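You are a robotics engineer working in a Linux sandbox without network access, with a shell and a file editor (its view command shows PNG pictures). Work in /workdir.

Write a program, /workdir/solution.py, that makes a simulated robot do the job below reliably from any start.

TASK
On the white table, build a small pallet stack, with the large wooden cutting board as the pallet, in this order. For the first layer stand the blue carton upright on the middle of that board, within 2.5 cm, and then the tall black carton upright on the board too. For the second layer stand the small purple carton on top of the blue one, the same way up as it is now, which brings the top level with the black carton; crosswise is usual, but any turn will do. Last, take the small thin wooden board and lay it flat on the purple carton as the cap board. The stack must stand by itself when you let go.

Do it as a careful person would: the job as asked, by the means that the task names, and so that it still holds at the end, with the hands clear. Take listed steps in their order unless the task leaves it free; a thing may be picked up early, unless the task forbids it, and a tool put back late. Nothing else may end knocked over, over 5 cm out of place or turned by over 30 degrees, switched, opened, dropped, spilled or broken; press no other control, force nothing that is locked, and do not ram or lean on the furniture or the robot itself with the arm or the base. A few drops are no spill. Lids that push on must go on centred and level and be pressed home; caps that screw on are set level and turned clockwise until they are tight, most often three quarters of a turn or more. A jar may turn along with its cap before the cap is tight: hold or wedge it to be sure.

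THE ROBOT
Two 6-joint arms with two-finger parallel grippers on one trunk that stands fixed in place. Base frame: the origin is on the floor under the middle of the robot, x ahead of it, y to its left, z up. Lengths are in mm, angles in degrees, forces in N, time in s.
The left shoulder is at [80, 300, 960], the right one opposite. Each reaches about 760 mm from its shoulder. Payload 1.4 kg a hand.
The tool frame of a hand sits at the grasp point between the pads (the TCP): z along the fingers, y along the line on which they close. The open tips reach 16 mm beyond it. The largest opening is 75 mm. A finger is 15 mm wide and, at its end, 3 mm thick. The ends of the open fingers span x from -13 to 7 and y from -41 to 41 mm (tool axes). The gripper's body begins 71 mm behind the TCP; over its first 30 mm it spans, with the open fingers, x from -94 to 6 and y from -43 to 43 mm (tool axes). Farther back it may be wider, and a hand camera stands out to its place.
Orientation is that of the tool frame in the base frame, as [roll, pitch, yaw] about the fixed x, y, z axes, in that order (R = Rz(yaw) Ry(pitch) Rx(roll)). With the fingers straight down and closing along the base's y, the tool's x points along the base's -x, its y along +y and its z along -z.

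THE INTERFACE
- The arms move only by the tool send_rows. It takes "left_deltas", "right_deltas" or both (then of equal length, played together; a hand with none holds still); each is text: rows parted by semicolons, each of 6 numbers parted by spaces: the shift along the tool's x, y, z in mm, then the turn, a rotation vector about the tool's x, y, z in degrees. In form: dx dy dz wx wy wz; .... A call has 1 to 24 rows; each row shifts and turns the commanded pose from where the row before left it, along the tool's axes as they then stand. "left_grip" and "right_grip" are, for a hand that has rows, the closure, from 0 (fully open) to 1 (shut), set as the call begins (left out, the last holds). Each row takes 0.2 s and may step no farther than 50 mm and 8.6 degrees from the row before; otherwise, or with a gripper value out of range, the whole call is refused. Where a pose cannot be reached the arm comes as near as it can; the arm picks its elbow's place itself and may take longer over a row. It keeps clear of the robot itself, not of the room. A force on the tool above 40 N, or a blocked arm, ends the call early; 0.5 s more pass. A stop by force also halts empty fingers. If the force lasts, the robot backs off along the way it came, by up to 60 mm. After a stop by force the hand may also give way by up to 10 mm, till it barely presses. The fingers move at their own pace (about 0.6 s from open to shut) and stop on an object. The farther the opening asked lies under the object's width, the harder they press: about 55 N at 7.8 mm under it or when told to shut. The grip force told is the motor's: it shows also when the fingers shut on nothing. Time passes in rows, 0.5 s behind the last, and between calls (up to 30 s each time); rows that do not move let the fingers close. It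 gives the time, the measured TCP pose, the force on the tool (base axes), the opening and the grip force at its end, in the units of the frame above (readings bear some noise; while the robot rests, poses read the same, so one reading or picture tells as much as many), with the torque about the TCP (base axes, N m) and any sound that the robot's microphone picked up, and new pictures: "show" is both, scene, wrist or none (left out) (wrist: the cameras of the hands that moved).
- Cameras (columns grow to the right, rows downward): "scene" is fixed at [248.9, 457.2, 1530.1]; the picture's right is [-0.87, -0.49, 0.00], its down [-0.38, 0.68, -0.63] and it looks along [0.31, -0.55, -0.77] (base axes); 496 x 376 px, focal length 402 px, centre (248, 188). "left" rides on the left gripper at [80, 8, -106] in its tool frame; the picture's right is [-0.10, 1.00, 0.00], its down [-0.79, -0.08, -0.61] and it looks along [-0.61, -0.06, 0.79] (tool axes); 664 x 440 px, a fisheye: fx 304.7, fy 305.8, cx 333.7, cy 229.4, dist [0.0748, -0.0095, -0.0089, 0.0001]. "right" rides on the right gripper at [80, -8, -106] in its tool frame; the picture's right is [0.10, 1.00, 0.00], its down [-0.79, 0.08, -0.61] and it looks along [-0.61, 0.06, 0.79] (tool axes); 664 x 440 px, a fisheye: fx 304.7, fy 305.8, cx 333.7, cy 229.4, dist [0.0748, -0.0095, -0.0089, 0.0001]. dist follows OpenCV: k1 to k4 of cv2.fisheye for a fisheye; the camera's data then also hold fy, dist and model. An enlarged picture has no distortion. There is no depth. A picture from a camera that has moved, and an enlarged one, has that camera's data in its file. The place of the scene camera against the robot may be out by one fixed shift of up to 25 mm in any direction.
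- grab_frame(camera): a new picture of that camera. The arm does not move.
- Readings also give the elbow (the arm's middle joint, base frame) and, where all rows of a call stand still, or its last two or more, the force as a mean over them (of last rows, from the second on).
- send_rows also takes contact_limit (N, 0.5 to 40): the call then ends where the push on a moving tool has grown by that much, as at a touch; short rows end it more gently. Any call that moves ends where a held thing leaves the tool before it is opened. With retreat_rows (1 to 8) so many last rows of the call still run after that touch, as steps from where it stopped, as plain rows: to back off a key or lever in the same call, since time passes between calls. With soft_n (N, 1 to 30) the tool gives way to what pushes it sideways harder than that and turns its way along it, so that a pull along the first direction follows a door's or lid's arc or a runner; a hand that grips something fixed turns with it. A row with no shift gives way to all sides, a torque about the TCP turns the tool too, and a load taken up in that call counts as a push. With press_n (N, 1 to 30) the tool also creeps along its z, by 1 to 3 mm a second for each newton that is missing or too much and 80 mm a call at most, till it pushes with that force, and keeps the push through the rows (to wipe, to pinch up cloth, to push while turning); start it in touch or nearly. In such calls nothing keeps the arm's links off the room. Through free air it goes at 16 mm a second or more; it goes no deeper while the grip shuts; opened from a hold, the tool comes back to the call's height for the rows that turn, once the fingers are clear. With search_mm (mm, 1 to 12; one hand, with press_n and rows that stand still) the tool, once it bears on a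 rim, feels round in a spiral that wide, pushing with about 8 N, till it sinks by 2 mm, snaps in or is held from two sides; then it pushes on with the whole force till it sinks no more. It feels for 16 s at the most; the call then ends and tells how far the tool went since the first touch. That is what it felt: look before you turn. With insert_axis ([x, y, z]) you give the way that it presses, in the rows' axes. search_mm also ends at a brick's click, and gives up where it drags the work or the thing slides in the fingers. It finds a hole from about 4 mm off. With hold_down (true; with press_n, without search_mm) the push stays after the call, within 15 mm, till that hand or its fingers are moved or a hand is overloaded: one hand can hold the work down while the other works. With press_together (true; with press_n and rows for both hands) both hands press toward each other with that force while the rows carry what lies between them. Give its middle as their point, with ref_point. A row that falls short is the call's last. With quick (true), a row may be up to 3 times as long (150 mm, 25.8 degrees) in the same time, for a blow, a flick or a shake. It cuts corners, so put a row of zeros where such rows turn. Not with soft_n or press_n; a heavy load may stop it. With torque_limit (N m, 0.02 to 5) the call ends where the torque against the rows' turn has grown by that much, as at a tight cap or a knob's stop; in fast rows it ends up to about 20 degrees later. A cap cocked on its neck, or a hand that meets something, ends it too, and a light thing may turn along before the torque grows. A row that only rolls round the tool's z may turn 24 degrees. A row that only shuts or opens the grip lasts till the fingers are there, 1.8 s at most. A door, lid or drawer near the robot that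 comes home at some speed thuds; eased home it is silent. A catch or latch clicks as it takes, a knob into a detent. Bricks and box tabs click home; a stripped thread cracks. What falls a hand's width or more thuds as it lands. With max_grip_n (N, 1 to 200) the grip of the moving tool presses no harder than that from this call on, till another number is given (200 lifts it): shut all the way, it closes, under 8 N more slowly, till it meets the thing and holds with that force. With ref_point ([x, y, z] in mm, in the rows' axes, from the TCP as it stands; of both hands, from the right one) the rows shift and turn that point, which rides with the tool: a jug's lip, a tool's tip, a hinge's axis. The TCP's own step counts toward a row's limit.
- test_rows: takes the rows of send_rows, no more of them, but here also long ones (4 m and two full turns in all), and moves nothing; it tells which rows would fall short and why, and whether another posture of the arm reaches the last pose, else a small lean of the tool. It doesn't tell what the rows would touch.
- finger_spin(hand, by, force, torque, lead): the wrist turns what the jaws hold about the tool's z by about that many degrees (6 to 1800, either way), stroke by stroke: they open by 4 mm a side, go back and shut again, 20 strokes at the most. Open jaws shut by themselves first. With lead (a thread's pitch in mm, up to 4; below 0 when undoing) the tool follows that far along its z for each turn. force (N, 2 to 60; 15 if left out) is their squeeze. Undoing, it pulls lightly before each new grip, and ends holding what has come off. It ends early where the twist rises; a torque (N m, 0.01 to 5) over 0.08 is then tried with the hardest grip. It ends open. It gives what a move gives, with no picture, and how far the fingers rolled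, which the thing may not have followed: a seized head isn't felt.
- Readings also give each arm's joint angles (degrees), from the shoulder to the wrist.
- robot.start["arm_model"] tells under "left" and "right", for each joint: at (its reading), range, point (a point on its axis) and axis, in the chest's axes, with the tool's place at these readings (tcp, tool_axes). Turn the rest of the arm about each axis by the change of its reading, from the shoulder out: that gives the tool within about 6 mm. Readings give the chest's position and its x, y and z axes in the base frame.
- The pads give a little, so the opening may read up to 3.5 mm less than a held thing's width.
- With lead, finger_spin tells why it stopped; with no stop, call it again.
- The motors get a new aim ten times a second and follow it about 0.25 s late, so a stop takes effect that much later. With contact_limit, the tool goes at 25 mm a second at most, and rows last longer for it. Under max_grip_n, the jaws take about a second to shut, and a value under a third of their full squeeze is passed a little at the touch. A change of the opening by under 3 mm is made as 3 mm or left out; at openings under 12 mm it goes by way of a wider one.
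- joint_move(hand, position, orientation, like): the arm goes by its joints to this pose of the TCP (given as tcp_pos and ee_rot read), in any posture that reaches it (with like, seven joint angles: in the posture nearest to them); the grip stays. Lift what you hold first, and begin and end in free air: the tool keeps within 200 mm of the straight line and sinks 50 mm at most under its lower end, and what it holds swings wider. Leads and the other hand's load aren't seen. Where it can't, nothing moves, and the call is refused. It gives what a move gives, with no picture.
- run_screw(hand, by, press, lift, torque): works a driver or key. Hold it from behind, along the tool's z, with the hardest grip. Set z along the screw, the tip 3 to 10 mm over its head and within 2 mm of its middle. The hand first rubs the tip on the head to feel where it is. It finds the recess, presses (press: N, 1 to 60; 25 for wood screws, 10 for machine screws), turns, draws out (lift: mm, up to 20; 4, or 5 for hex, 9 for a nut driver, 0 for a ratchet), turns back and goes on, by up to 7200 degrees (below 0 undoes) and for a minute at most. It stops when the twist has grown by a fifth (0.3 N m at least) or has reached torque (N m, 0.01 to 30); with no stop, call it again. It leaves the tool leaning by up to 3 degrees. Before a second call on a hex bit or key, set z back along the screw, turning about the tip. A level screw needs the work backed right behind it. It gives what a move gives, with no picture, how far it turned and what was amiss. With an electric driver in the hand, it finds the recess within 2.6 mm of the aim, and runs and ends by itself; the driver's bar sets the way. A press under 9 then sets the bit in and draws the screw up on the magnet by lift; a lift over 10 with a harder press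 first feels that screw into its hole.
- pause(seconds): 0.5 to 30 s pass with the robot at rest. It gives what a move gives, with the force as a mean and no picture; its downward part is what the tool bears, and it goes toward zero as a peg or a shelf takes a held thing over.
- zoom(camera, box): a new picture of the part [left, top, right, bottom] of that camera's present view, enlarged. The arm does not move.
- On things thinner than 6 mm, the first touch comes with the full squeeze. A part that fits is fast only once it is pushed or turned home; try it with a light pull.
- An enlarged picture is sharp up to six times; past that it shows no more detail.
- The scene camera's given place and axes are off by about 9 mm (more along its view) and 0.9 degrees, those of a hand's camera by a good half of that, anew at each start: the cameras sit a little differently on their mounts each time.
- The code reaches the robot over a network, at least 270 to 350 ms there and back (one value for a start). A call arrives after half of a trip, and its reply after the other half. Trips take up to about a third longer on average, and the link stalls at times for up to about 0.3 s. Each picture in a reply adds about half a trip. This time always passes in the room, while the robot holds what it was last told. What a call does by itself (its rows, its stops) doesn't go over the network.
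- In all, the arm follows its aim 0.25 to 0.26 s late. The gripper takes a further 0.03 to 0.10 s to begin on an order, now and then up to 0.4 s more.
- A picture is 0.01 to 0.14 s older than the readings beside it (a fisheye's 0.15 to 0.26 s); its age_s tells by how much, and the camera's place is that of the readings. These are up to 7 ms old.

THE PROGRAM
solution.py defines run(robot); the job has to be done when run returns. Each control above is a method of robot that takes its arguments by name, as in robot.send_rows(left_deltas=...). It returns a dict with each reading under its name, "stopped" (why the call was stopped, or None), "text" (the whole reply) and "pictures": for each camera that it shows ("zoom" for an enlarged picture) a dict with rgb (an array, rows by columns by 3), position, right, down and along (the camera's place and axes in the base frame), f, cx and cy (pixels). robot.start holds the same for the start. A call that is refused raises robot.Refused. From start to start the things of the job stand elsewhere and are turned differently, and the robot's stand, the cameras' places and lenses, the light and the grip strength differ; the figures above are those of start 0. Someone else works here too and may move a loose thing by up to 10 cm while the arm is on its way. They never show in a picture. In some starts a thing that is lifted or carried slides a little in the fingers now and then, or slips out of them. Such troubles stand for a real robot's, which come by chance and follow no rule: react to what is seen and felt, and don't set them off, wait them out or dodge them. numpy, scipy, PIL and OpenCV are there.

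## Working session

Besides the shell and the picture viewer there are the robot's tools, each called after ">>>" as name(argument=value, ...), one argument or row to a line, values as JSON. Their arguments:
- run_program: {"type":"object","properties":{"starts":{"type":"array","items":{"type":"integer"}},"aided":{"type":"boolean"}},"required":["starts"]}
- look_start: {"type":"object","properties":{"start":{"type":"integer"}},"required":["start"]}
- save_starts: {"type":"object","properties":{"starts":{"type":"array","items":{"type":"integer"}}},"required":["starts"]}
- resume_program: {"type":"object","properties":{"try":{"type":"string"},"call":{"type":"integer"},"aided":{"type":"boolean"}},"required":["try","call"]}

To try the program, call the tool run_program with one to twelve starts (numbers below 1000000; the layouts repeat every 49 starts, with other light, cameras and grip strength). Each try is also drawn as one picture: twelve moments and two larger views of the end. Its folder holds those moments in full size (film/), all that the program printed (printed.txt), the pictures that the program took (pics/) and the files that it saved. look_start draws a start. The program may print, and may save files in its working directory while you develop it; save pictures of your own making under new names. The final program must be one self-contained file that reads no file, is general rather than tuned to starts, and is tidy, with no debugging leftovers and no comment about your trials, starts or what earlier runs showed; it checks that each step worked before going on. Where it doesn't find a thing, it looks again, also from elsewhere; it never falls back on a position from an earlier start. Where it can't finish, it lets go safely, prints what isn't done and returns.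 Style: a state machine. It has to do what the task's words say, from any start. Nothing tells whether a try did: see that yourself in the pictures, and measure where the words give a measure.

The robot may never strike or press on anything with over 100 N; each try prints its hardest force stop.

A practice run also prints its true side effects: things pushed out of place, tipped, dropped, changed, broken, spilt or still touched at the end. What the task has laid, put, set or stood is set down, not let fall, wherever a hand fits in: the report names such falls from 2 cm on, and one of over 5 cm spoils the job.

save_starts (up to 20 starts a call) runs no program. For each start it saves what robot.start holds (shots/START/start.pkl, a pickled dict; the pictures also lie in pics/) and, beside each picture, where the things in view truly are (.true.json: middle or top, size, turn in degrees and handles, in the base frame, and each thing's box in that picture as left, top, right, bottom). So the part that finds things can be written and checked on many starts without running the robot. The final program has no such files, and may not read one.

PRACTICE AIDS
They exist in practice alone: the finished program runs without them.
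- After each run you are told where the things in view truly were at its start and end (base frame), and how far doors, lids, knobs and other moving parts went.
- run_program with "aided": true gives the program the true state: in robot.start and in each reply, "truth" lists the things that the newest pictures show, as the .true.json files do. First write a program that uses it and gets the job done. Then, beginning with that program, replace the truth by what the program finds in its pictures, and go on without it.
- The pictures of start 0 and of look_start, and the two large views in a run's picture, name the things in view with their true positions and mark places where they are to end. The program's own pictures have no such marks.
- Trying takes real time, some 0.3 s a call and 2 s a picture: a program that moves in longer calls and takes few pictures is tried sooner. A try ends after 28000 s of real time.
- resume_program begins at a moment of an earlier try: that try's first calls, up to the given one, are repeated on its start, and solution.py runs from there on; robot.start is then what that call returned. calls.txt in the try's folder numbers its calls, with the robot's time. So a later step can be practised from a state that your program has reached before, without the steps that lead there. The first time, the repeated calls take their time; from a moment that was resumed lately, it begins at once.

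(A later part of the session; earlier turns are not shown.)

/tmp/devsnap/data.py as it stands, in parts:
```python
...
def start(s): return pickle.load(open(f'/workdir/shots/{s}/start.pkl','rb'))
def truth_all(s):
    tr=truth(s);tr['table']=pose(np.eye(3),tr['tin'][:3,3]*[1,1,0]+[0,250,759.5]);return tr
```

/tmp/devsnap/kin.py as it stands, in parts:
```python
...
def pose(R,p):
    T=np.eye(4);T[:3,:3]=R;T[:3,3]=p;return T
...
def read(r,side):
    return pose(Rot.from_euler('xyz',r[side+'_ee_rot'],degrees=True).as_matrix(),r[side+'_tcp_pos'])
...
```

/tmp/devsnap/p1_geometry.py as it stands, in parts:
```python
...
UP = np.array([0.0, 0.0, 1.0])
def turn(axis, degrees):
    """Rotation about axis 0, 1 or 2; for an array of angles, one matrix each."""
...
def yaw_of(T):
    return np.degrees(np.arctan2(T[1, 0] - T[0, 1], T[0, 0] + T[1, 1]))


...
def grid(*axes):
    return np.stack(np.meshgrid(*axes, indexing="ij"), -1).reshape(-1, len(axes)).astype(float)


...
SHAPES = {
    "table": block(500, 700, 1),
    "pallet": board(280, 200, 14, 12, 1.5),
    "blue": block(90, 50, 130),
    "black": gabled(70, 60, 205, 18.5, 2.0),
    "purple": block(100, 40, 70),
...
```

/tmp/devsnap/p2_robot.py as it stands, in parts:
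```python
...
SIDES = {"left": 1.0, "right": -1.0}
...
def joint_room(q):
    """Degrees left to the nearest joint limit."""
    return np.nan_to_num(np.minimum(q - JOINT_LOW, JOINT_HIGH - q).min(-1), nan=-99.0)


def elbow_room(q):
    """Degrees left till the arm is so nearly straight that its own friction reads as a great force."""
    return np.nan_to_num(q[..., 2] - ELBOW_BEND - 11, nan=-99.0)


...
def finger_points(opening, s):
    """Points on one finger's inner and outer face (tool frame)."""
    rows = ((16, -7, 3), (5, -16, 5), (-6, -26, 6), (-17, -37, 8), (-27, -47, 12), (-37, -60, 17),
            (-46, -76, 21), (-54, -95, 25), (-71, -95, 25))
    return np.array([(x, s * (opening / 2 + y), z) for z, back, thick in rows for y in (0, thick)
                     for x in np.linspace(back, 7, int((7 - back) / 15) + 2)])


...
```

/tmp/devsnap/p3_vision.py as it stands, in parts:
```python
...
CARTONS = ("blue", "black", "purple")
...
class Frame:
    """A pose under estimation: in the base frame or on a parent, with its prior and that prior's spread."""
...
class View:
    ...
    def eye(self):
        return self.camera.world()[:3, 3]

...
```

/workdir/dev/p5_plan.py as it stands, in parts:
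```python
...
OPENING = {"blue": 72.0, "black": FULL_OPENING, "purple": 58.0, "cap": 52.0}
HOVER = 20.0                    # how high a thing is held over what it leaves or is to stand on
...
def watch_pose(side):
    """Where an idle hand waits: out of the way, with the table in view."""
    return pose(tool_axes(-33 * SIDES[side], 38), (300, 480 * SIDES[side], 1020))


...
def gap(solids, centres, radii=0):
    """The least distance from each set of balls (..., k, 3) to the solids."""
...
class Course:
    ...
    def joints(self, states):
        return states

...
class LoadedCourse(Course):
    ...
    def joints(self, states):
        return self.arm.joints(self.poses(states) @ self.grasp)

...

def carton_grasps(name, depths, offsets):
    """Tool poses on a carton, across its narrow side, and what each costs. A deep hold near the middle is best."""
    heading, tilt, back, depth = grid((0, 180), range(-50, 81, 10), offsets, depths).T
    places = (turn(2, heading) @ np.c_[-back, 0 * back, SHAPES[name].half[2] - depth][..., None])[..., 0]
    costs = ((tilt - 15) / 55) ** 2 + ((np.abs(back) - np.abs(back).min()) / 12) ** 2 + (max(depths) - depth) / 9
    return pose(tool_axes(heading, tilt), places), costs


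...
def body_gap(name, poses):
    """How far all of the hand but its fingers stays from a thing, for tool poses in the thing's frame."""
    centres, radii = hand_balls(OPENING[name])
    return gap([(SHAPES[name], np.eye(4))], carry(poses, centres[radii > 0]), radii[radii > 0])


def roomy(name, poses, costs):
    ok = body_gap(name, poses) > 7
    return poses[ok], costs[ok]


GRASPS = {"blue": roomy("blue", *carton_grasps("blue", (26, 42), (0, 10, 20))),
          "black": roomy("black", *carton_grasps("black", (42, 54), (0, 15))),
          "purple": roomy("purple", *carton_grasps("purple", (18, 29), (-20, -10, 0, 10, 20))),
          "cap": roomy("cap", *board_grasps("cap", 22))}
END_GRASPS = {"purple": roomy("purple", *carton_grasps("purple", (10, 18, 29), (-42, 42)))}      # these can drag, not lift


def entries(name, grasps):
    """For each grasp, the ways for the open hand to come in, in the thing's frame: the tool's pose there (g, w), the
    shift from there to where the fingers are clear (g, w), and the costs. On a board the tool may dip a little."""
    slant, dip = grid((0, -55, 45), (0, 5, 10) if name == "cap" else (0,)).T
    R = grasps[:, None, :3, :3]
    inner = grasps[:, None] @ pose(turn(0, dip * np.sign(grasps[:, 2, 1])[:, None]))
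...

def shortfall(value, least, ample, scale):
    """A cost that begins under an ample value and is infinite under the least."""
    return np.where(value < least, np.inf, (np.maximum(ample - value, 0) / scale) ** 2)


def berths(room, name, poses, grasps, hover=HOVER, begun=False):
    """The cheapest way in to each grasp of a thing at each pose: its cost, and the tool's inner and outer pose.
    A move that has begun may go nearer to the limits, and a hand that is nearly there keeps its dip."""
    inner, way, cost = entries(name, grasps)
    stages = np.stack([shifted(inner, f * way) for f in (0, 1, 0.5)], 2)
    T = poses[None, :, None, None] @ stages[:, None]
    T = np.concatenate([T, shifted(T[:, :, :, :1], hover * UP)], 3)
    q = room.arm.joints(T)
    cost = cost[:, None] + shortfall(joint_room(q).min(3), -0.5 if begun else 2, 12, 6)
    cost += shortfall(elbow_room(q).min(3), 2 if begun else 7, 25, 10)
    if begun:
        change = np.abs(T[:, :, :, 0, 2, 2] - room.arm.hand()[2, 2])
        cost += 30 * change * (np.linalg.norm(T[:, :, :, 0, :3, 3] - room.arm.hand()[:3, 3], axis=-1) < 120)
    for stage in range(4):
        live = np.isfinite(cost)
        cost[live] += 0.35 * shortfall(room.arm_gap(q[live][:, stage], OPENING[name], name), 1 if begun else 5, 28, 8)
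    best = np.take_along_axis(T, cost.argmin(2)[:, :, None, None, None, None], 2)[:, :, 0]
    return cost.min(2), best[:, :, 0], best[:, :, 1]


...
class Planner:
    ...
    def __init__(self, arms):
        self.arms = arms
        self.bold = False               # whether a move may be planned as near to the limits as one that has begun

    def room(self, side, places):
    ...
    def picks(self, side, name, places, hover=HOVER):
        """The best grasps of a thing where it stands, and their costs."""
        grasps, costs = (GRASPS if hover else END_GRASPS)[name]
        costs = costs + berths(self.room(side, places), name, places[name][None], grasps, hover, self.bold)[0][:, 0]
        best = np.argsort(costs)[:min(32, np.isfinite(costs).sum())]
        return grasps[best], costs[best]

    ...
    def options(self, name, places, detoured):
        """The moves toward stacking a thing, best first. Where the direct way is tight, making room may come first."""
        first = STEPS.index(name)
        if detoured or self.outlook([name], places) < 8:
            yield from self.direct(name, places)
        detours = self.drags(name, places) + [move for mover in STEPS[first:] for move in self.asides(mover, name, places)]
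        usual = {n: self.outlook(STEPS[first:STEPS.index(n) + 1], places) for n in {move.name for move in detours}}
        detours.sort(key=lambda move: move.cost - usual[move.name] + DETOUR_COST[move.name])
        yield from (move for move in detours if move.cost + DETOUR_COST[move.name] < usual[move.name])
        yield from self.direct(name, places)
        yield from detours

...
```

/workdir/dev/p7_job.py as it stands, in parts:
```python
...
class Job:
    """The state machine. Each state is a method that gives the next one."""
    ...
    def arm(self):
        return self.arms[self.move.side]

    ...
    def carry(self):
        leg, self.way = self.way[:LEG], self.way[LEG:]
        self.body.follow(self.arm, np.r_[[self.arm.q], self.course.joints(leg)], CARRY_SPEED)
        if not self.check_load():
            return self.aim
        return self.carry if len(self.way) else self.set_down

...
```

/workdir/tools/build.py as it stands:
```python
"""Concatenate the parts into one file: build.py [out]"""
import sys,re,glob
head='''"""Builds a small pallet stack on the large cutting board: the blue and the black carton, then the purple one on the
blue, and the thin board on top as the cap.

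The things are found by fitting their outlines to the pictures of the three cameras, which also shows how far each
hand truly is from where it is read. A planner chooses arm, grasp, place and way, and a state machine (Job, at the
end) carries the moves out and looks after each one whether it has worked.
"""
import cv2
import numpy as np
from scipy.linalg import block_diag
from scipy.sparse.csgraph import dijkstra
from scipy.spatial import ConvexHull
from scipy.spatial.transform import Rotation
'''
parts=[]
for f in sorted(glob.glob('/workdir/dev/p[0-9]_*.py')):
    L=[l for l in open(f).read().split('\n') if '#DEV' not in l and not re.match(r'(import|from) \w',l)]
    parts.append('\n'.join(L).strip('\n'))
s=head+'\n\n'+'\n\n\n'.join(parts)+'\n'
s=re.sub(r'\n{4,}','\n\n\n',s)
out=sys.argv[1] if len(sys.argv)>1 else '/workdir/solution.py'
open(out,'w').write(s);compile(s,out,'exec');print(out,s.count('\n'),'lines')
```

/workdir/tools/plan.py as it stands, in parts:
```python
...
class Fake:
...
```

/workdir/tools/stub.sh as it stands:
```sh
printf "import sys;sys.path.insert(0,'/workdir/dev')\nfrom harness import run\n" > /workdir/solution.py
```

```bash
cd /workdir && cat > /tmp/d41.py <<'E'
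import sys,pickle;sys.path.insert(0,'/workdir/tools')
from plan import *
np.set_printoptions(precision=1,suppress=True,linewidth=200)
job=Job(Fake(start(41)));P=truth_all(41)
for a in job.arms.values(): a.q=a.joints(watch_pose(a.side))
P['blue']=pose(turn(2,-33),(648,-94,839))
print({n:(T[:3,3],round(yaw_of(T))) for n,T in P.items()})
job.scene.things={n:Frame(T) for n,T in P.items()}
name='black'
for skew in (0,4,6,8,10,12,15,20):
  poses,costs=carton_grasps('black',(42,54),(0,15,22))
  poses=np.concatenate([pose(turn(2,a)@poses[:,:3,:3],poses[:,:3,3]) for a in (skew,-skew)]);costs=np.tile(costs,2)
  tries=poses[:,None]@pose(p=grid([0],np.arange(-8,9),[0]))
  fingers=np.concatenate([finger_points(OPENING[name],s)-[0,0,z] for s in (1,-1) for z in (0,4,8)])
  room=gap([(SHAPES[name],np.eye(4))],carry(tries,fingers))
  g=tries[np.arange(len(tries)),room.argmax(1)];r=room.max(1);ok=body_gap(name,g)>7;g,r,costs=g[ok],r[ok],costs[ok]
  for side in SIDES:
    R=job.planner.room(side,P)
    c=berths(R,name,P[name][None],g,HOVER,True)[0][:,0];q=R.arm.joints(P[name]@g)
    for i in np.argsort(c+costs)[:4]:
      if np.isfinite(c[i]): print(skew,side,'berth %.1f own %.1f fingers %.1f'%(c[i],costs[i],r[i]),'tilt %.0f'%np.degrees(np.arccos(-g[i,2,2])),g[i,:3,3],'joint %.0f elbow %.0f'%(joint_room(q[i]),elbow_room(q[i])),q[i])
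E
python3 /tmp/d41.py
```

```text
{'blue': (array([648., -94., 839.]), -33), 'black': (array([630.,  87., 862.]), -91), 'purple': (array([ 555., -345.,  795.]), 99), 'cap': (array([ 670., -320.,  885.]), 0), 'tin': (array([ 670., -320.,  820.]), 0), 'pallet': (array([648., -97., 767.]), -3), 'table': (array([670. , -70. , 759.5]), 0)}
6 left berth 9.3 own 1.4 fingers 4.5 tilt 80 [-0.1  1.  48.5] joint 7 elbow 24 [  5.9  64.1  49.2  19.7  14.7 -42.1]
8 left berth 3.7 own 1.4 fingers 3.8 tilt 80 [-0.1  1.  48.5] joint 8 elbow 31 [  6.   61.2  56.   10.9  16.3 -37. ]
8 left berth 3.5 own 2.7 fingers 3.8 tilt 80 [-0.1  1.  60.5] joint 8 elbow 30 [  6.   60.4  54.8  12.9  16.3 -37. ]
8 left berth 3.5 own 3.0 fingers 4.8 tilt 80 [-15.    0.   48.5] joint 7 elbow 30 [  4.5  61.2  55.2  15.2  15.2 -40.6]
8 left berth 3.5 own 4.3 fingers 4.8 tilt 80 [-15.    0.   60.5] joint 7 elbow 29 [  4.5  60.4  53.9  17.2  15.2 -40.6]
10 left berth 2.4 own 1.0 fingers 2.9 tilt 70 [-0.2  1.  48.5] joint 18 elbow 18 [  7.6  63.4  42.9  35.5  25.8 -48.9]
10 left berth 2.2 own 1.4 fingers 2.9 tilt 80 [-0.2  1.  48.5] joint 10 elbow 36 [  6.1  59.1  61.1   3.8  18.1 -32.7]
10 left berth 1.9 own 2.7 fingers 2.9 tilt 80 [-0.2  1.  60.5] joint 10 elbow 35 [  6.1  58.1  60.2   5.8  18.1 -32.7]
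10 left berth 2.5 own 2.6 fingers 3.9 tilt 70 [-15.    0.   48.5] joint 17 elbow 18 [  6.1  63.4  42.4  38.6  24.9 -51.7]
12 left berth 1.1 own 1.0 fingers 1.9 tilt 70 [-0.2  1.  48.5] joint 19 elbow 25 [  7.8  60.3  49.6  28.7  27.2 -45.2]
12 left berth 1.7 own 1.4 fingers 1.9 tilt 80 [-0.2  1.  48.5] joint 12 elbow 41 [  6.3  57.3  65.4  -2.   19.9 -29.2]
12 left berth 1.0 own 2.6 fingers 3.1 tilt 70 [-15.    0.   48.5] joint 18 elbow 25 [  6.2  60.1  49.5  31.3  26.2 -47.8]
12 left berth 1.5 own 2.3 fingers 1.9 tilt 70 [-0.2  1.  60.5] joint 19 elbow 23 [  7.8  59.9  47.6  31.1  27.2 -45.2]
15 left berth 0.9 own 1.0 fingers 0.5 tilt 70 [-0.3  1.  48.5] joint 21 elbow 32 [  8.   56.7  57.2  20.2  29.4 -40.2]
15 left berth 1.3 own 1.4 fingers 0.5 tilt 80 [-0.3  1.  48.5] joint 15 elbow 46 [  6.6  55.2  70.6  -9.2  22.8 -24.8]
15 left berth 0.9 own 2.3 fingers 0.5 tilt 70 [-0.3  1.  60.5] joint 21 elbow 31 [  8.   56.1  55.6  22.4  29.4 -40.2]
15 left berth 0.7 own 2.6 fingers 2.4 tilt 70 [-14.7  -1.   48.5] joint 20 elbow 33 [  6.5  56.1  58.   22.   28.4 -42.4]
15 right berth 10.3 own 1.4 fingers 0.5 tilt 80 [ 0.3  1.  48.5] joint 33 elbow 26 [ 24.1  66.8  51.2 -12.7  41.2 -11.6]
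15 right berth 10.0 own 2.7 fingers 0.5 tilt 80 [ 0.3  1.  60.5] joint 33 elbow 26 [ 24.1  65.8  50.4 -10.8  41.2 -11.6]
20 left berth 0.9 own 1.0 fingers -1.7 tilt 70 [-0.3  0.9 48.5] joint 26 elbow 42 [  8.6  52.5  66.5   9.2  33.6 -33.2]
20 left berth 0.8 own 1.4 fingers -1.5 tilt 80 [-0.3  0.9 48.5] joint 20 elbow 53 [  7.1  52.3  77.5 -18.1  27.9 -19.5]
20 left berth 0.8 own 2.2 fingers 0.5 tilt 60 [-14.3  -1.9  48.5] joint 32 elbow 28 [  9.   55.3  53.2  32.4  40.1 -43.3]
20 left berth 0.9 own 2.3 fingers -1.7 tilt 70 [-0.3  0.9 60.5] joint 26 elbow 40 [  8.6  51.7  65.2  11.3  33.6 -33.2]
20 right berth 3.4 own 1.4 fingers -1.5 tilt 80 [ 0.3  0.9 48.5] joint 39 elbow 33 [ 25.1  63.6  58.  -17.8  46.9  -9.5]
20 right berth 3.1 own 2.7 fingers -1.5 tilt 80 [ 0.3  0.9 60.5] joint 39 elbow 33 [ 25.1  62.5  57.3 -16.   46.9  -9.5]
20 right berth 5.2 own 1.0 fingers -1.7 tilt 70 [ 0.3  0.9 48.5] joint 29 elbow 18 [ 26.1  66.4  42.8   7.2  50.2 -17.6]
20 right berth 5.4 own 2.3 fingers -1.7 tilt 70 [ 0.3  0.9 60.5] joint 27 elbow 16 [ 26.1  66.   40.8   9.6  50.2 -17.6]
```

```bash
cd /workdir && python3 - <<'E'
p='dev/p5_plan.py';s=open(p).read()
s=s.replace('''def roomy(name, poses, costs):
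    ok = body_gap(name, poses) > 7
    return poses[ok], costs[ok]

''','''def roomy(name, poses, costs):
    ok = body_gap(name, poses) > 7
    return poses[ok], costs[ok]


def skewed(name, poses, costs):
    """These grasps turned a little about the upright, where the open fingers still pass. Closing, they turn the carton."""
    angles = np.array([5, -5, 8, -8, 13, -13, 20, -20])
    turned = pose(turn(2, angles)[:, None] @ poses[:, :3, :3], poses[:, :3, 3]).reshape(-1, 4, 4)
    tries = turned[:, None] @ pose(p=grid([0], np.arange(-6, 6.1, 0.5), [0]))
    fingers = np.concatenate([finger_points(OPENING[name], s) - z * UP for s in (1, -1) for z in (0, 4, 8)])
    play = np.array([gap([(SHAPES[name], np.eye(4))], carry(T, fingers)) for T in tries])
    costs = np.tile(costs, len(angles)) + 3 + shortfall(play.max(1), 4.4, 8, 2)
    ok = np.isfinite(costs)
    return roomy(name, tries[ok, play.argmax(1)[ok]], costs[ok])

''')
s=s.replace('''      # these can drag, not lift
''','''      # these can drag, not lift
SKEWED_GRASPS = {name: skewed(name, *GRASPS[name]) for name in CARTONS}
''')
s=s.replace('''        self.bold = False               # whether a move may be planned as near to the limits as one that has begun
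''','''        self.bold = False               # whether skewed grasps are allowed, and moves as near to the limits as begun ones
''')
s=s.replace('''        grasps, costs = (GRASPS if hover else END_GRASPS)[name]
''','''        grasps, costs = (GRASPS if hover else END_GRASPS)[name]
        if hover and self.bold and name in CARTONS:
            grasps, costs = (np.concatenate(both) for both in zip(GRASPS[name], SKEWED_GRASPS[name]))
''')
open(p,'w').write(s)
E
python3 - <<'E'
import sys,time;sys.path.insert(0,'/workdir/dev');t=time.process_time()
from p5_plan import *
print(time.process_time()-t,{n:(len(GRASPS[n][0]),len(SKEWED_GRASPS[n][0])) for n in CARTONS})
E
(timeout 550 python3 tools/plan.py 41 & timeout 550 python3 /tmp/d6868.py | tail -2; wait)
```

```text
Traceback (most recent call last):
  File "<stdin>", line 2, in <module>
  File "/workdir/dev/p5_plan.py", line 273, in <module>
    SKEWED_GRASPS = {name: skewed(name, *GRASPS[name]) for name in CARTONS}
                           ~~~~~~^^^^^^^^^^^^^^^^^^^^^
  File "/workdir/dev/p5_plan.py", line 263, in skewed
    costs = np.tile(costs, len(angles)) + 3 + shortfall(play.max(1), 4.4, 8, 2)
                                              ^^^^^^^^^
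NameError: name 'shortfall' is not defined
Traceback (most recent call last):
  File "/tmp/d6868.py", line 2, in <module>
    from plan import *
  File "/workdir/tools/plan.py", line 3, in <module>
    from p7_job import *
  File "/workdir/dev/p7_job.py", line 1, in <module>
    from p6_scene import *  #DEV
    ^^^^^^^^^^^^^^^^^^^^^^
  File "/workdir/dev/p6_scene.py", line 1, in <module>
    from p5_plan import *  #DEV
    ^^^^^^^^^^^^^^^^^^^^^
  File "/workdir/dev/p5_plan.py", line 273, in <module>
    SKEWED_GRASPS = {name: skewed(name, *GRASPS[name]) for name in CARTONS}
                           ~~~~~~^^^^^^^^^^^^^^^^^^^^^
  File "/workdir/dev/p5_plan.py", line 263, in skewed
    costs = np.tile(costs, len(angles)) + 3 + shortfall(play.max(1), 4.4, 8, 2)
                                              ^^^^^^^^^
NameError: name 'shortfall' is not defined
Traceback (most recent call last):
  File "/workdir/tools/plan.py", line 3, in <module>
    from p7_job import *
  File "/workdir/dev/p7_job.py", line 1, in <module>
    from p6_scene import *  #DEV
    ^^^^^^^^^^^^^^^^^^^^^^
  File "/workdir/dev/p6_scene.py", line 1, in <module>
    from p5_plan import *  #DEV
    ^^^^^^^^^^^^^^^^^^^^^
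  File "/workdir/dev/p5_plan.py", line 273, in <module>
    SKEWED_GRASPS = {name: skewed(name, *GRASPS[name]) for name in CARTONS}
                           ~~~~~~^^^^^^^^^^^^^^^^^^^^^
  File "/workdir/dev/p5_plan.py", line 263, in skewed
    costs = np.tile(costs, len(angles)) + 3 + shortfall(play.max(1), 4.4, 8, 2)
                                              ^^^^^^^^^
NameError: name 'shortfall' is not defined
```

```bash
cd /workdir && python3 - <<'E'
p='dev/p5_plan.py';s=open(p).read()
blk=s[s.index("def shortfall("):s.index("def berths(")]
s=s.replace(blk,"")
s=s.replace("def carton_grasps(",blk+"def carton_grasps(")
open(p,'w').write(s)
E
python3 - <<'E'
import sys,time;sys.path.insert(0,'/workdir/dev');t=time.process_time()
from p5_plan import *
print(time.process_time()-t,{n:(len(GRASPS[n][0]),len(SKEWED_GRASPS[n][0])) for n in CARTONS})
E
(timeout 550 python3 tools/plan.py 41 & timeout 550 python3 /tmp/d6868.py | tail -2; wait)
```

```text
1.640698048 {'blue': (138, 684), 'black': (82, 224), 'purple': (244, 868)}
False 0 0 []
True 0 0 []
41 114s blu l 4.8/1.2 t80 b10 d26 L46 | DEAD | *pur r 12.0/4.5 t-50 b20 d29 L15 | DEAD | bla l 3.5/0.7 t80 b15 d54 L17 | pur r 0.9/1.2 t50 b0 d18 L40 | cap r 1.1/1.9 h-30 d5/0 L34 
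```

```bash
cd /workdir && sed -i 's/        if detoured or self.outlook(\[name\], places) < 8:/        if detoured or self.bold or self.outlook([name], places) < 8:/' dev/p5_plan.py && grep -n "if detoured" dev/p5_plan.py && (timeout 550 python3 tools/plan.py 41 43 & timeout 550 python3 tools/plan.py 40 42 44 45 46 47 48 38; wait)
```

```text
483:        if detoured or self.bold or self.outlook([name], places) < 8:
40 41s blu l 1.2/1.1 t40 b0 d42 L25 | bla l 2.1/0.9 t30 b0 d42 L30 | pur r 3.1/1.1 t60 b20 d18 L47 | cap r 1.5/1.7 h-40 d5/0 L39 
41 56s blu l 4.8/1.2 t80 b10 d26 L46 | DEAD | bla l 3.5/0.7 t80 b15 d54 L17 | *cap r 1.5/6.3 h-40 d0/10 L30 | pur r 2.9/1.2 t50 b0 d18 L44 | cap r 3.6/1.7 h34 d5/0 L32 
42 31s blu l 1.0/1.0 t40 b0 d42 L47 | bla r 0.9/0.9 t60 b0 d54 L26 | pur r 1.0/1.0 t30 b0 d29 L31 | cap r 1.4/1.4 h29 d5/0 L33 
43 71s *bla r 1.2/0.9 t60 b0 d54 L33 | blu r 1.3/1.0 t40 b0 d42 L33 | bla r 0.9/0.9 t60 b0 d54 L34 | pur r 2.8/2.0 t-40 b20 d29 L35 | cap r 1.4/1.0 h29 d5/0 L31 
44 58s *bla l 1.4/1.2 t10 b0 d54 L20 | blu l 2.0/1.0 t30 b0 d42 L27 | bla l 1.0/1.4 t20 b0 d54 L25 | pur l 1.0/1.6 t40 b0 d29 L32 | cap r 1.1/0.9 h-30 d0/0 L40 
45 40s *bla l 1.0/1.0 t20 b0 d54 L18 | blu l 0.9/1.3 t50 b10 d42 L26 | bla r 0.9/0.9 t60 b0 d54 L23 | pur r 5.4/1.0 t50 b10 d29 L37 | cap r 1.1/0.7 h-30 d5/0 L33 
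46 78s *pur r 3.3/2.7 t-40 b10 d29 L26 | blu l 3.8/2.1 t70 b20 d26 L21 | bla l 0.9/0.9 t70 b0 d54 L38 | pur r 0.9/2.1 t70 b10 d29 L47 | cap r 0.8/1.7 h-40 d0/0 L37 
47 44s *bla l 1.2/1.0 t20 b0 d54 L17 | blu l 1.0/0.9 t70 b0 d42 L35 | bla r 0.9/0.9 t60 b0 d54 L18 | pur r 1.0/1.0 t40 b0 d29 L36 | cap r 1.4/0.7 h29 d5/0 L32 
48 43s *bla l 1.2/1.0 t20 b0 d54 L17 | blu l 1.0/1.0 t40 b0 d42 L22 | bla l 0.9/1.0 t60 b0 d54 L34 | pur r 1.0/1.8 t30 b0 d29 L38 | cap r 2.9/1.0 h-19 d10/0 L39 
38 52s *bla l 0.9/0.9 t60 b0 d54 L18 | blu l 1.0/1.0 t70 b0 d42 L36 | bla l 0.9/0.9 t60 b0 d54 L15 | pur r 1.5/1.0 t50 b10 d29 L46 | cap r 1.4/1.2 h29 d5/0 L34 
```

```bash
cd /workdir && sh tools/stub.sh && cat solution.py
```

```text
import sys;sys.path.insert(0,'/workdir/dev')
from harness import run
```

>>> run_program(
  starts=[41,90,139,188,237,286,43,92],
  aided=true,
)

```text
start 41: the program ran to its end; ended at 1158 s after 574 calls; force stops 0; side effects: none; picture: runs/036_start41/film.png
truly, at the start (base frame, mm): descaler box middle [641.0, 188.0, 825.0], turned 0.0 degrees; fruit board top [648.0, -97.0, 774.0], turned -3.0 degrees; clip box middle [630.0, 87.0, 862.0], turned -91.0 degrees; cream charger box middle [555.0, -345.0, 795.0], turned 99.0 degrees; sandwich board middle [670.0, -320.0, 885.0], turned 0.0 degrees; caddy tin middle [670.0, -320.0, 820.0], turned 0.0 degrees; wooden board middle [648.0, -97.0, 767.0], turned -3.0 degrees
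truly, at the end (base frame, mm): descaler box middle [649.0, -94.0, 839.0], turned -32.0 degrees; fruit board top [648.0, -97.0, 774.0], turned -3.0 degrees; clip box middle [553.0, -35.0, 876.0], turned -96.0 degrees; cream charger box middle [646.0, -92.0, 938.0], turned -150.0 degrees; sandwich board middle [643.0, -93.0, 978.0], turned 70.0 degrees; bean-to-cup steam wand middle [358.0, -840.0, 1106.0], turned to -0.0 degrees (shut 0.0, open 50.0); caddy tin middle [670.0, -320.0, 820.0], turned 0.0 degrees
truly, parts that move: bean-to-cup steam wand turns from 0 (shut) to 50 (open) degrees: -0 at the start, -0 to -0 on the way, -0 at the end
Interrupted: stopped in row 7 (left hand): the held thing left the tool; the commanded pose is now the measured one
Interrupted: stopped in row 7 (right hand): the held thing left the tool; the commanded pose is now the measured one
The stack is built.

start 90: the program ran to its end; ended at 927 s after 443 calls; force stops 0; side effects: none; picture: runs/036_start90/film.png
truly, at the start (base frame, mm): descaler box middle [641.0, 188.0, 825.0], turned 0.0 degrees; fruit board top [648.0, -97.0, 774.0], turned -3.0 degrees; clip box middle [630.0, 87.0, 862.0], turned -91.0 degrees; cream charger box middle [555.0, -345.0, 795.0], turned 99.0 degrees; sandwich board middle [670.0, -320.0, 885.0], turned 0.0 degrees; caddy tin middle [670.0, -320.0, 820.0], turned 0.0 degrees; wooden board middle [648.0, -97.0, 767.0], turned -3.0 degrees
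truly, at the end (base frame, mm): descaler box middle [648.0, -96.0, 839.0], turned -33.0 degrees; fruit board top [648.0, -97.0, 774.0], turned -3.0 degrees; clip box middle [553.0, -41.0, 876.0], turned -95.0 degrees; cream charger box middle [644.0, -96.0, 938.0], turned -152.0 degrees; sandwich board middle [645.0, -94.0, 978.0], turned 68.0 degrees; bean-to-cup steam wand middle [358.0, -840.0, 1106.0], turned to -0.0 degrees (shut 0.0, open 50.0); caddy tin middle [670.0, -320.0, 820.0], turned 0.0 degrees
truly, parts that move: bean-to-cup steam wand turns from 0 (shut) to 50 (open) degrees: -0 at the start, -0 to -0 on the way, -0 at the end
The stack is built.

start 139: the program ran to its end; ended at 395 s after 178 calls; force stops 0; side effects: none; picture: runs/036_start139/film.png
truly, at the start (base frame, mm): descaler box middle [641.0, 188.0, 825.0], turned 0.0 degrees; fruit board top [648.0, -97.0, 774.0], turned -3.0 degrees; clip box middle [630.0, 87.0, 862.0], turned -91.0 degrees; cream charger box middle [555.0, -345.0, 795.0], turned 99.0 degrees; sandwich board middle [670.0, -320.0, 885.0], turned 0.0 degrees; caddy tin middle [670.0, -320.0, 820.0], turned 0.0 degrees; wooden board middle [648.0, -97.0, 767.0], turned -3.0 degrees
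truly, at the end (base frame, mm): descaler box middle [650.0, -96.0, 839.0], turned -33.0 degrees; fruit board top [648.0, -97.0, 774.0], turned -3.0 degrees; clip box middle [630.0, 87.0, 862.0], turned -91.0 degrees; cream charger box middle [555.0, -345.0, 795.0], turned 99.0 degrees; sandwich board middle [670.0, -320.0, 885.0], turned 0.0 degrees; bean-to-cup steam wand middle [358.0, -840.0, 1106.0], turned to -0.0 degrees (shut 0.0, open 50.0)
truly, parts that move: bean-to-cup steam wand turns from 0 (shut) to 50 (open) degrees: -0 at the start, -0 to -0 on the way, -0 at the end
Not done: no safe way was found to move the black carton. The black carton is not in place on the large board. The purple carton is not in place on the blue carton. The cap board is not in place on the purple carton.

start 188: the program ran to its end; ended at 1070 s after 496 calls; force stops 0; side effects: none; picture: runs/036_start188/film.png
truly, at the start (base frame, mm): descaler box middle [641.0, 188.0, 825.0], turned 0.0 degrees; fruit board top [648.0, -97.0, 774.0], turned -3.0 degrees; clip box middle [630.0, 87.0, 862.0], turned -91.0 degrees; cream charger box middle [555.0, -345.0, 795.0], turned 99.0 degrees; sandwich board middle [670.0, -320.0, 885.0], turned 0.0 degrees; caddy tin middle [670.0, -320.0, 820.0], turned 0.0 degrees; wooden board middle [648.0, -97.0, 767.0], turned -3.0 degrees
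truly, at the end (base frame, mm): descaler box middle [649.0, -95.0, 839.0], turned -33.0 degrees; fruit board top [648.0, -97.0, 774.0], turned -3.0 degrees; clip box middle [557.0, -38.0, 876.0], turned -5.0 degrees; cream charger box middle [647.0, -96.0, 938.0], turned -138.0 degrees; sandwich board middle [654.0, -100.0, 978.0], turned 72.0 degrees; bean-to-cup steam wand middle [358.0, -840.0, 1106.0], turned to -0.0 degrees (shut 0.0, open 50.0); caddy tin middle [670.0, -320.0, 820.0], turned 0.0 degrees
truly, parts that move: bean-to-cup steam wand turns from 0 (shut) to 50 (open) degrees: -0 at the start, -0 to -0 on the way, -0 at the end
The stack is built.

start 237: the program ran to its end; ended at 913 s after 470 calls; force stops 0; side effects: none; picture: runs/036_start237/film.png
truly, at the start (base frame, mm): descaler box middle [641.0, 188.0, 825.0], turned 0.0 degrees; fruit board top [648.0, -97.0, 774.0], turned -3.0 degrees; clip box middle [630.0, 87.0, 862.0], turned -91.0 degrees; cream charger box middle [555.0, -345.0, 795.0], turned 99.0 degrees; sandwich board middle [670.0, -320.0, 885.0], turned 0.0 degrees; caddy tin middle [670.0, -320.0, 820.0], turned 0.0 degrees; wooden board middle [648.0, -97.0, 767.0], turned -3.0 degrees
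truly, at the end (base frame, mm): descaler box middle [648.0, -96.0, 839.0], turned -34.0 degrees; fruit board top [648.0, -97.0, 774.0], turned -3.0 degrees; clip box middle [552.0, -38.0, 876.0], turned -96.0 degrees; cream charger box middle [648.0, -96.0, 938.0], turned -153.0 degrees; sandwich board middle [648.0, -97.0, 978.0], turned 66.0 degrees; bean-to-cup steam wand middle [358.0, -840.0, 1106.0], turned to -0.0 degrees (shut 0.0, open 50.0)
truly, parts that move: bean-to-cup steam wand turns from 0 (shut) to 50 (open) degrees: -0 at the start, -0 to -0 on the way, -0 at the end
The stack is built.

start 286: the program ran to its end; ended at 1047 s after 547 calls; force stops 0; side effects: none; picture: runs/036_start286/film.png
truly, at the start (base frame, mm): descaler box middle [641.0, 188.0, 825.0], turned 0.0 degrees; fruit board top [648.0, -97.0, 774.0], turned -3.0 degrees; clip box middle [630.0, 87.0, 862.0], turned -91.0 degrees; cream charger box middle [555.0, -345.0, 795.0], turned 99.0 degrees; sandwich board middle [670.0, -320.0, 885.0], turned 0.0 degrees; caddy tin middle [670.0, -320.0, 820.0], turned 0.0 degrees; wooden board middle [648.0, -97.0, 767.0], turned -3.0 degrees
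truly, at the end (base frame, mm): descaler box middle [647.0, -95.0, 839.0], turned -33.0 degrees; fruit board top [648.0, -97.0, 774.0], turned -3.0 degrees; clip box middle [554.0, -36.0, 876.0], turned -96.0 degrees; cream charger box middle [646.0, -95.0, 938.0], turned -123.0 degrees; sandwich board middle [648.0, -95.0, 978.0], turned 76.0 degrees; bean-to-cup steam wand middle [358.0, -840.0, 1106.0], turned to -0.0 degrees (shut 0.0, open 50.0); caddy tin middle [670.0, -320.0, 820.0], turned 0.0 degrees
truly, parts that move: bean-to-cup steam wand turns from 0 (shut) to 50 (open) degrees: -0 at the start, -0 to -0 on the way, -0 at the end
The stack is built.

start 43: the program ran to its end; ended at 1045 s after 479 calls; force stops 0; side effects: none; picture: runs/036_start43/film.png
truly, at the start (base frame, mm): descaler box middle [513.0, 82.0, 825.0], turned 0.0 degrees; fruit board top [576.0, -126.0, 774.0], turned -90.0 degrees; clip box middle [471.0, 163.0, 862.0], turned -100.0 degrees; cream charger box middle [465.0, -345.0, 795.0], turned -133.0 degrees; sandwich board middle [570.0, -370.0, 885.0], turned 0.0 degrees; caddy tin middle [570.0, -370.0, 820.0], turned 0.0 degrees; wooden board middle [576.0, -126.0, 767.0], turned -90.0 degrees; menu wedge middle [650.0, 410.0, 665.0], turned -90.0 degrees; spare hopper middle [680.0, 570.0, 690.0], turned 0.0 degrees
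truly, at the end (base frame, mm): descaler box middle [573.0, -126.0, 839.0], turned 0.0 degrees; fruit board top [576.0, -126.0, 774.0], turned -90.0 degrees; clip box middle [627.0, -29.0, 876.0], turned 180.0 degrees; cream charger box middle [573.0, -129.0, 938.0], turned -104.0 degrees; sandwich board middle [573.0, -126.0, 978.0], turned -14.0 degrees; caddy tin middle [570.0, -370.0, 820.0], turned 0.0 degrees; bean-to-cup steam wand middle [258.0, -890.0, 1106.0], turned to -0.0 degrees (shut 0.0, open 50.0)
truly, parts that move: bean-to-cup steam wand turns from 0 (shut) to 50 (open) degrees: -0 at the start, -0 to -0 on the way, -0 at the end
The stack is built.

start 92: the program ran to its end; ended at 977 s after 463 calls; force stops 0; side effects: none; picture: runs/036_start92/film.png
truly, at the start (base frame, mm): descaler box middle [513.0, 82.0, 825.0], turned 0.0 degrees; fruit board top [576.0, -126.0, 774.0], turned -90.0 degrees; clip box middle [471.0, 163.0, 862.0], turned -100.0 degrees; cream charger box middle [465.0, -345.0, 795.0], turned -133.0 degrees; sandwich board middle [570.0, -370.0, 885.0], turned 0.0 degrees; caddy tin middle [570.0, -370.0, 820.0], turned 0.0 degrees; wooden board middle [576.0, -126.0, 767.0], turned -90.0 degrees; menu wedge middle [650.0, 410.0, 665.0], turned -90.0 degrees; spare hopper middle [680.0, 570.0, 690.0], turned 0.0 degrees
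truly, at the end (base frame, mm): descaler box middle [576.0, -126.0, 839.0], turned 45.0 degrees; fruit board top [576.0, -126.0, 774.0], turned -90.0 degrees; clip box middle [630.0, -28.0, 876.0], turned 179.0 degrees; cream charger box middle [579.0, -129.0, 938.0], turned -102.0 degrees; sandwich board middle [579.0, -126.0, 978.0], turned -11.0 degrees; caddy tin middle [570.0, -370.0, 820.0], turned 0.0 degrees; bean-to-cup steam wand middle [258.0, -890.0, 1106.0], turned to -0.0 degrees (shut 0.0, open 50.0)
truly, parts that move: bean-to-cup steam wand turns from 0 (shut) to 50 (open) degrees: -0 at the start, -0 to -0 on the way, -0 at the end
The stack is built.
```

```bash
cd /workdir && python3 tools/build.py; for s in 41 90 139 188 237 286 43 92; do echo "== $s"; grep -E '!!|STOP|stopped|^(fetch|search|lower|withdraw|recover|back_out)' runs/036_start$s/trace.txt | cut -c1-170; done; tail -45 runs/036_start139/trace.txt | cut -c1-170
```

```text
/workdir/solution.py 2148 lines
== 41
fetch t=68 cpu=48 blue left cost 8.9 serves None tilt 70 at [ 0.  0. 23.] target [ 647.7 -101.5  838.9]
fetch t=183 cpu=85 blue left cost 9.0 serves None tilt 70 at [ 0.  0. 23.] target [ 647.9 -101.1  838.8]
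STOPPED stopped in row 7 (left hand): the held thing left the tool; the commanded pose is now the measured one
stopped stopped in row 7 (left hand): the held thing left the tool; the commanded pose is now the measured one t=254 cpu=100 
recover t=254 cpu=100 
fetch t=259 cpu=111 blue left cost 3.3 serves None tilt 70 at [ 0.  0. 23.] target [ 648.1 -101.3  838.8]
withdraw t=412 cpu=149 
withdraw t=464 cpu=161 
fetch t=468 cpu=168 black left cost 75.4 serves None tilt 70 at [15.  -0.  48.5] target [551.8 -41.8 876. ]
  !! [228] black moved [630.  87. 862.] -> [630.  89. 863.] yaw -91->-87 tilt 1
fetch t=562 cpu=193 cap right cost 31.3 serves purple tilt 0 at [-73.  44.   0.] target [ 693.8 -325.3  885.3]
fetch t=708 cpu=225 purple right cost 13.1 serves None tilt 50 at [10. -0. 17.] target [650.9 -98.1 938.9]
STOPPED stopped in row 7 (right hand): the held thing left the tool; the commanded pose is now the measured one
stopped stopped in row 7 (right hand): the held thing left the tool; the commanded pose is now the measured one t=830 cpu=241 
recover t=830 cpu=241 
fetch t=835 cpu=247 purple right cost 12.8 serves None tilt 50 at [10. -0. 17.] target [650.8 -98.3 939.1]
fetch t=967 cpu=285 cap right cost 6.4 serves None tilt 0 at [-73.  44.   0.] target [649.5 -95.3 979.1]
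withdraw t=1126 cpu=326 
== 90
fetch t=69 cpu=48 blue left cost 8.9 serves None tilt 70 at [ 0.  0. 23.] target [645.  -88.1 838.9]
withdraw t=248 cpu=94 
withdraw t=295 cpu=104 
fetch t=299 cpu=111 black left cost 76.9 serves None tilt 70 at [15.  -0.  48.5] target [548.2 -30.8 876.4]
  !! [151] black moved [630.  87. 862.] -> [631.  87. 863.] yaw -91->-87 tilt 0
fetch t=399 cpu=139 cap right cost 39.8 serves purple tilt 0 at [-73.  44.   0.] target [ 687.8 -297.6  885.1]
fetch t=546 cpu=173 purple right cost 17.2 serves None tilt 50 at [ 0.  0. 17.] target [646.6 -88.5 938.5]
fetch t=714 cpu=220 cap right cost 10.6 serves None tilt 0 at [-73.  44.   0.] target [644.7 -84.7 978.4]
withdraw t=885 cpu=263 
== 139
fetch t=68 cpu=57 blue left cost 8.9 serves None tilt 70 at [ 0.  0. 23.] target [644.8 -96.9 838.9]
withdraw t=239 cpu=94 
withdraw t=290 cpu=104 
fetch t=294 cpu=111 black left cost 74.5 serves None tilt 70 at [15.  -0.  48.5] target [548.5 -38.4 876.3]
withdraw t=317 cpu=115 
fetch t=333 cpu=123 black left cost 74.2 serves None tilt 70 at [15.  -0.  48.5] target [548.4 -38.6 876.3]
fetch t=356 cpu=131 black left cost 84.9 serves None tilt 80 at [15.  -0.  48.5] target [548.2 -38.7 876.4]
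withdraw t=376 cpu=136 
== 188
fetch t=70 cpu=59 blue left cost 8.9 serves None tilt 70 at [ 0.  0. 23.] target [646.4 -89.1 838.9]
fetch t=249 cpu=109 black left cost 66.5 serves None tilt 70 at [ 0.   0.  48.5] target [549.7 -30.5 876.1]
withdraw t=338 cpu=134 
withdraw t=354 cpu=137 
fetch t=358 cpu=145 black left cost 76.3 serves None tilt 70 at [15.  -0.  48.5] target [550.1 -30.9 876.1]
fetch t=385 cpu=156 black left cost 87.1 serves None tilt 80 at [15.  -0.  48.5] target [549.7 -31.  876.2]
  !! [182] black moved [630.  87. 862.] -> [631.  86. 863.] yaw -91->-87 tilt 0
fetch t=501 cpu=185 cap right cost 38.7 serves purple tilt 0 at [-73.  44.   0.] target [ 694.5 -313.9  885.3]
fetch t=676 cpu=221 purple right cost 16.7 serves None tilt 50 at [10. -0.  6.] target [649.3 -86.7 938.5]
fetch t=863 cpu=280 cap right cost 10.3 serves None tilt 0 at [-73.  44.   0.] target [648.7 -85.6 978.3]
withdraw t=1035 cpu=320 
== 237
fetch t=68 cpu=48 blue left cost 8.8 serves None tilt 70 at [ 0.  0. 23.] target [650.6 -90.6 838.9]
withdraw t=233 cpu=85 
withdraw t=279 cpu=95 
fetch t=283 cpu=101 black left cost 74.7 serves None tilt 70 at [15.  -0.  48.5] target [553.9 -33.2 876.2]
  !! [148] black moved [630.  87. 862.] -> [630.  86. 863.] yaw -91->-84 tilt 1
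fetch t=371 cpu=126 cap right cost 32.1 serves purple tilt 0 at [-73.  44.   0.] target [ 699.3 -314.   885. ]
fetch t=528 cpu=161 purple right cost 12.5 serves None tilt 50 at [10. -0. 17.] target [651.9 -89.1 938.9]
fetch t=711 cpu=198 cap right cost 5.9 serves None tilt 0 at [-73.  44.   0.] target [652.6 -91.2 978.7]
withdraw t=880 cpu=245 
== 286
fetch t=67 cpu=48 blue left cost 8.9 serves None tilt 70 at [ 0.  0. 23.] target [646.7 -94.9 838.9]
withdraw t=235 cpu=91 
withdraw t=288 cpu=102 
fetch t=292 cpu=108 black left cost 75.9 serves None tilt 70 at [15.  -0.  48.5] target [550.5 -36.6 876.3]
  !! [151] black moved [630.  87. 862.] -> [631.  88. 863.] yaw -91->-86 tilt 0
fetch t=379 cpu=132 cap right cost 33.0 serves purple tilt 0 at [-73.  44.   0.] target [ 693.1 -318.3  885.1]
fetch t=525 cpu=169 purple right cost 13.1 serves None tilt 50 at [ 0.  0. 17.] target [646.7 -92.4 939. ]
fetch t=750 cpu=218 purple right cost 8.7 serves None tilt 60 at [0. 0. 6.] target [646.8 -92.5 939.1]
fetch t=858 cpu=250 cap right cost 5.8 serves None tilt 0 at [-73.  44.   0.] target [647.2 -92.7 979. ]
withdraw t=1015 cpu=295 
== 43
fetch t=68 cpu=32 black right cost 13.8 serves blue tilt 60 at [ 0.   0.  48.5] target [419.8 -78.3 862.5]
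  !! [67] black moved [471. 163. 862.] -> [469. 165. 863.] yaw -99->-95 tilt 0
fetch t=346 cpu=131 blue right cost 2.5 serves None tilt 40 at [ 0.  0. 23.] target [ 573.5 -130.3  838.6]
fetch t=455 cpu=169 black right cost 14.8 serves None tilt 60 at [ 0.   0.  48.5] target [628.7 -31.3 876.5]
fetch t=628 cpu=237 purple right cost 13.2 serves None tilt -40 at [-20.   0.   6.] target [ 571.7 -132.3  938.7]
fetch t=834 cpu=302 cap right cost 4.1 serves None tilt 0 at [-73. -44.   0.] target [ 571.3 -133.2  978.3]
  !! [430] cap moved [ 570. -370.  885.] -> [ 571. -370.  888.] yaw 0->0 tilt 5
withdraw t=1016 cpu=358 
== 92
fetch t=70 cpu=33 black right cost 13.8 serves blue tilt 60 at [ 0.   0.  48.5] target [417.5 -78.4 862.5]
fetch t=258 cpu=85 blue right cost 3.0 serves None tilt 40 at [ 0.  0. 23.] target [ 570.6 -130.5  838.8]
  !! [147] blue moved [513.  82. 825.] -> [512.  79. 825.] yaw 0->0 tilt 0
fetch t=420 cpu=138 black right cost 15.4 serves None tilt 60 at [ 0.   0.  48.5] target [ 623.3 -230.7  876.5]
fetch t=554 cpu=184 purple right cost 13.2 serves None tilt -40 at [-20.   0.   6.] target [ 572.9 -130.4  939. ]
fetch t=768 cpu=245 cap right cost 3.8 serves None tilt 0 at [-73. -44.   0.] target [ 575.9 -132.4  978.6]
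  !! [413] cap moved [ 570. -370.  885.] -> [ 571. -370.  889.] yaw 0->0 tilt 5
withdraw t=948 cpu=292 
  [90] BLU 100/106+22/26+7/9(0,-0,1,0) *tin 23/50+12/14+1/4(-0,-1,0,0) grasp [-0.5  0.1 25.7] lean 0.5/0 z 849 
  [94] BLU 103/106+16/19+8/10(0,-1,-0,1) *tin 21/50+11/14+3/6(-0,-1,0,0) grasp [-0.4  0.1 26.8] lean 0.8/0 z 839 
let_go t=226 cpu=92 open 49.1 force [-2.2  0.5 -1. ] grip 14.6
unloaded t=229 cpu=92 open 49.1 force [ 5.4 -3.   2.3] grip 14.6
released t=231 cpu=92 open 72.0 force [-0.8  0.   0. ] grip 0.0
  [100]   
choose t=239 cpu=93 
withdraw t=239 cpu=94 
  [103]   
  [106]   
  [110]   
  [113]   
  [116]   
  [120]   
  [123]   
  [126]   
  [131]   
choose t=290 cpu=102 
withdraw t=290 cpu=104 
  [133]   
choose t=294 cpu=105 
fetch t=294 cpu=111 black left cost 74.5 serves None tilt 70 at [15.  -0.  48.5] target [548.5 -38.4 876.3]
  [136]   
  [139]   
  [143]   
choose t=317 cpu=114 
withdraw t=317 cpu=115 
  [146]   
  [150]   
choose t=333 cpu=117 
fetch t=333 cpu=123 black left cost 74.2 serves None tilt 70 at [15.  -0.  48.5] target [548.4 -38.6 876.3]
  [153]   
  [156]   
  [160]   
choose t=356 cpu=126 
fetch t=356 cpu=131 black left cost 84.9 serves None tilt 80 at [15.  -0.  48.5] target [548.2 -38.7 876.4]
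  [163]   
  [166]   
   dev [167] 14 mm 2.2 deg
  [170] *bla 118/159+13/13+14/27(-2,2,1,-5)  
choose t=376 cpu=134 
withdraw t=376 cpu=136 
  [173] *bla 67/123+14/14+20/30(-2,2,1,-4)  
  [178] *bla 38/38+17/17+32/41(-1,2,1,-4)  
report t=393 cpu=137 
```

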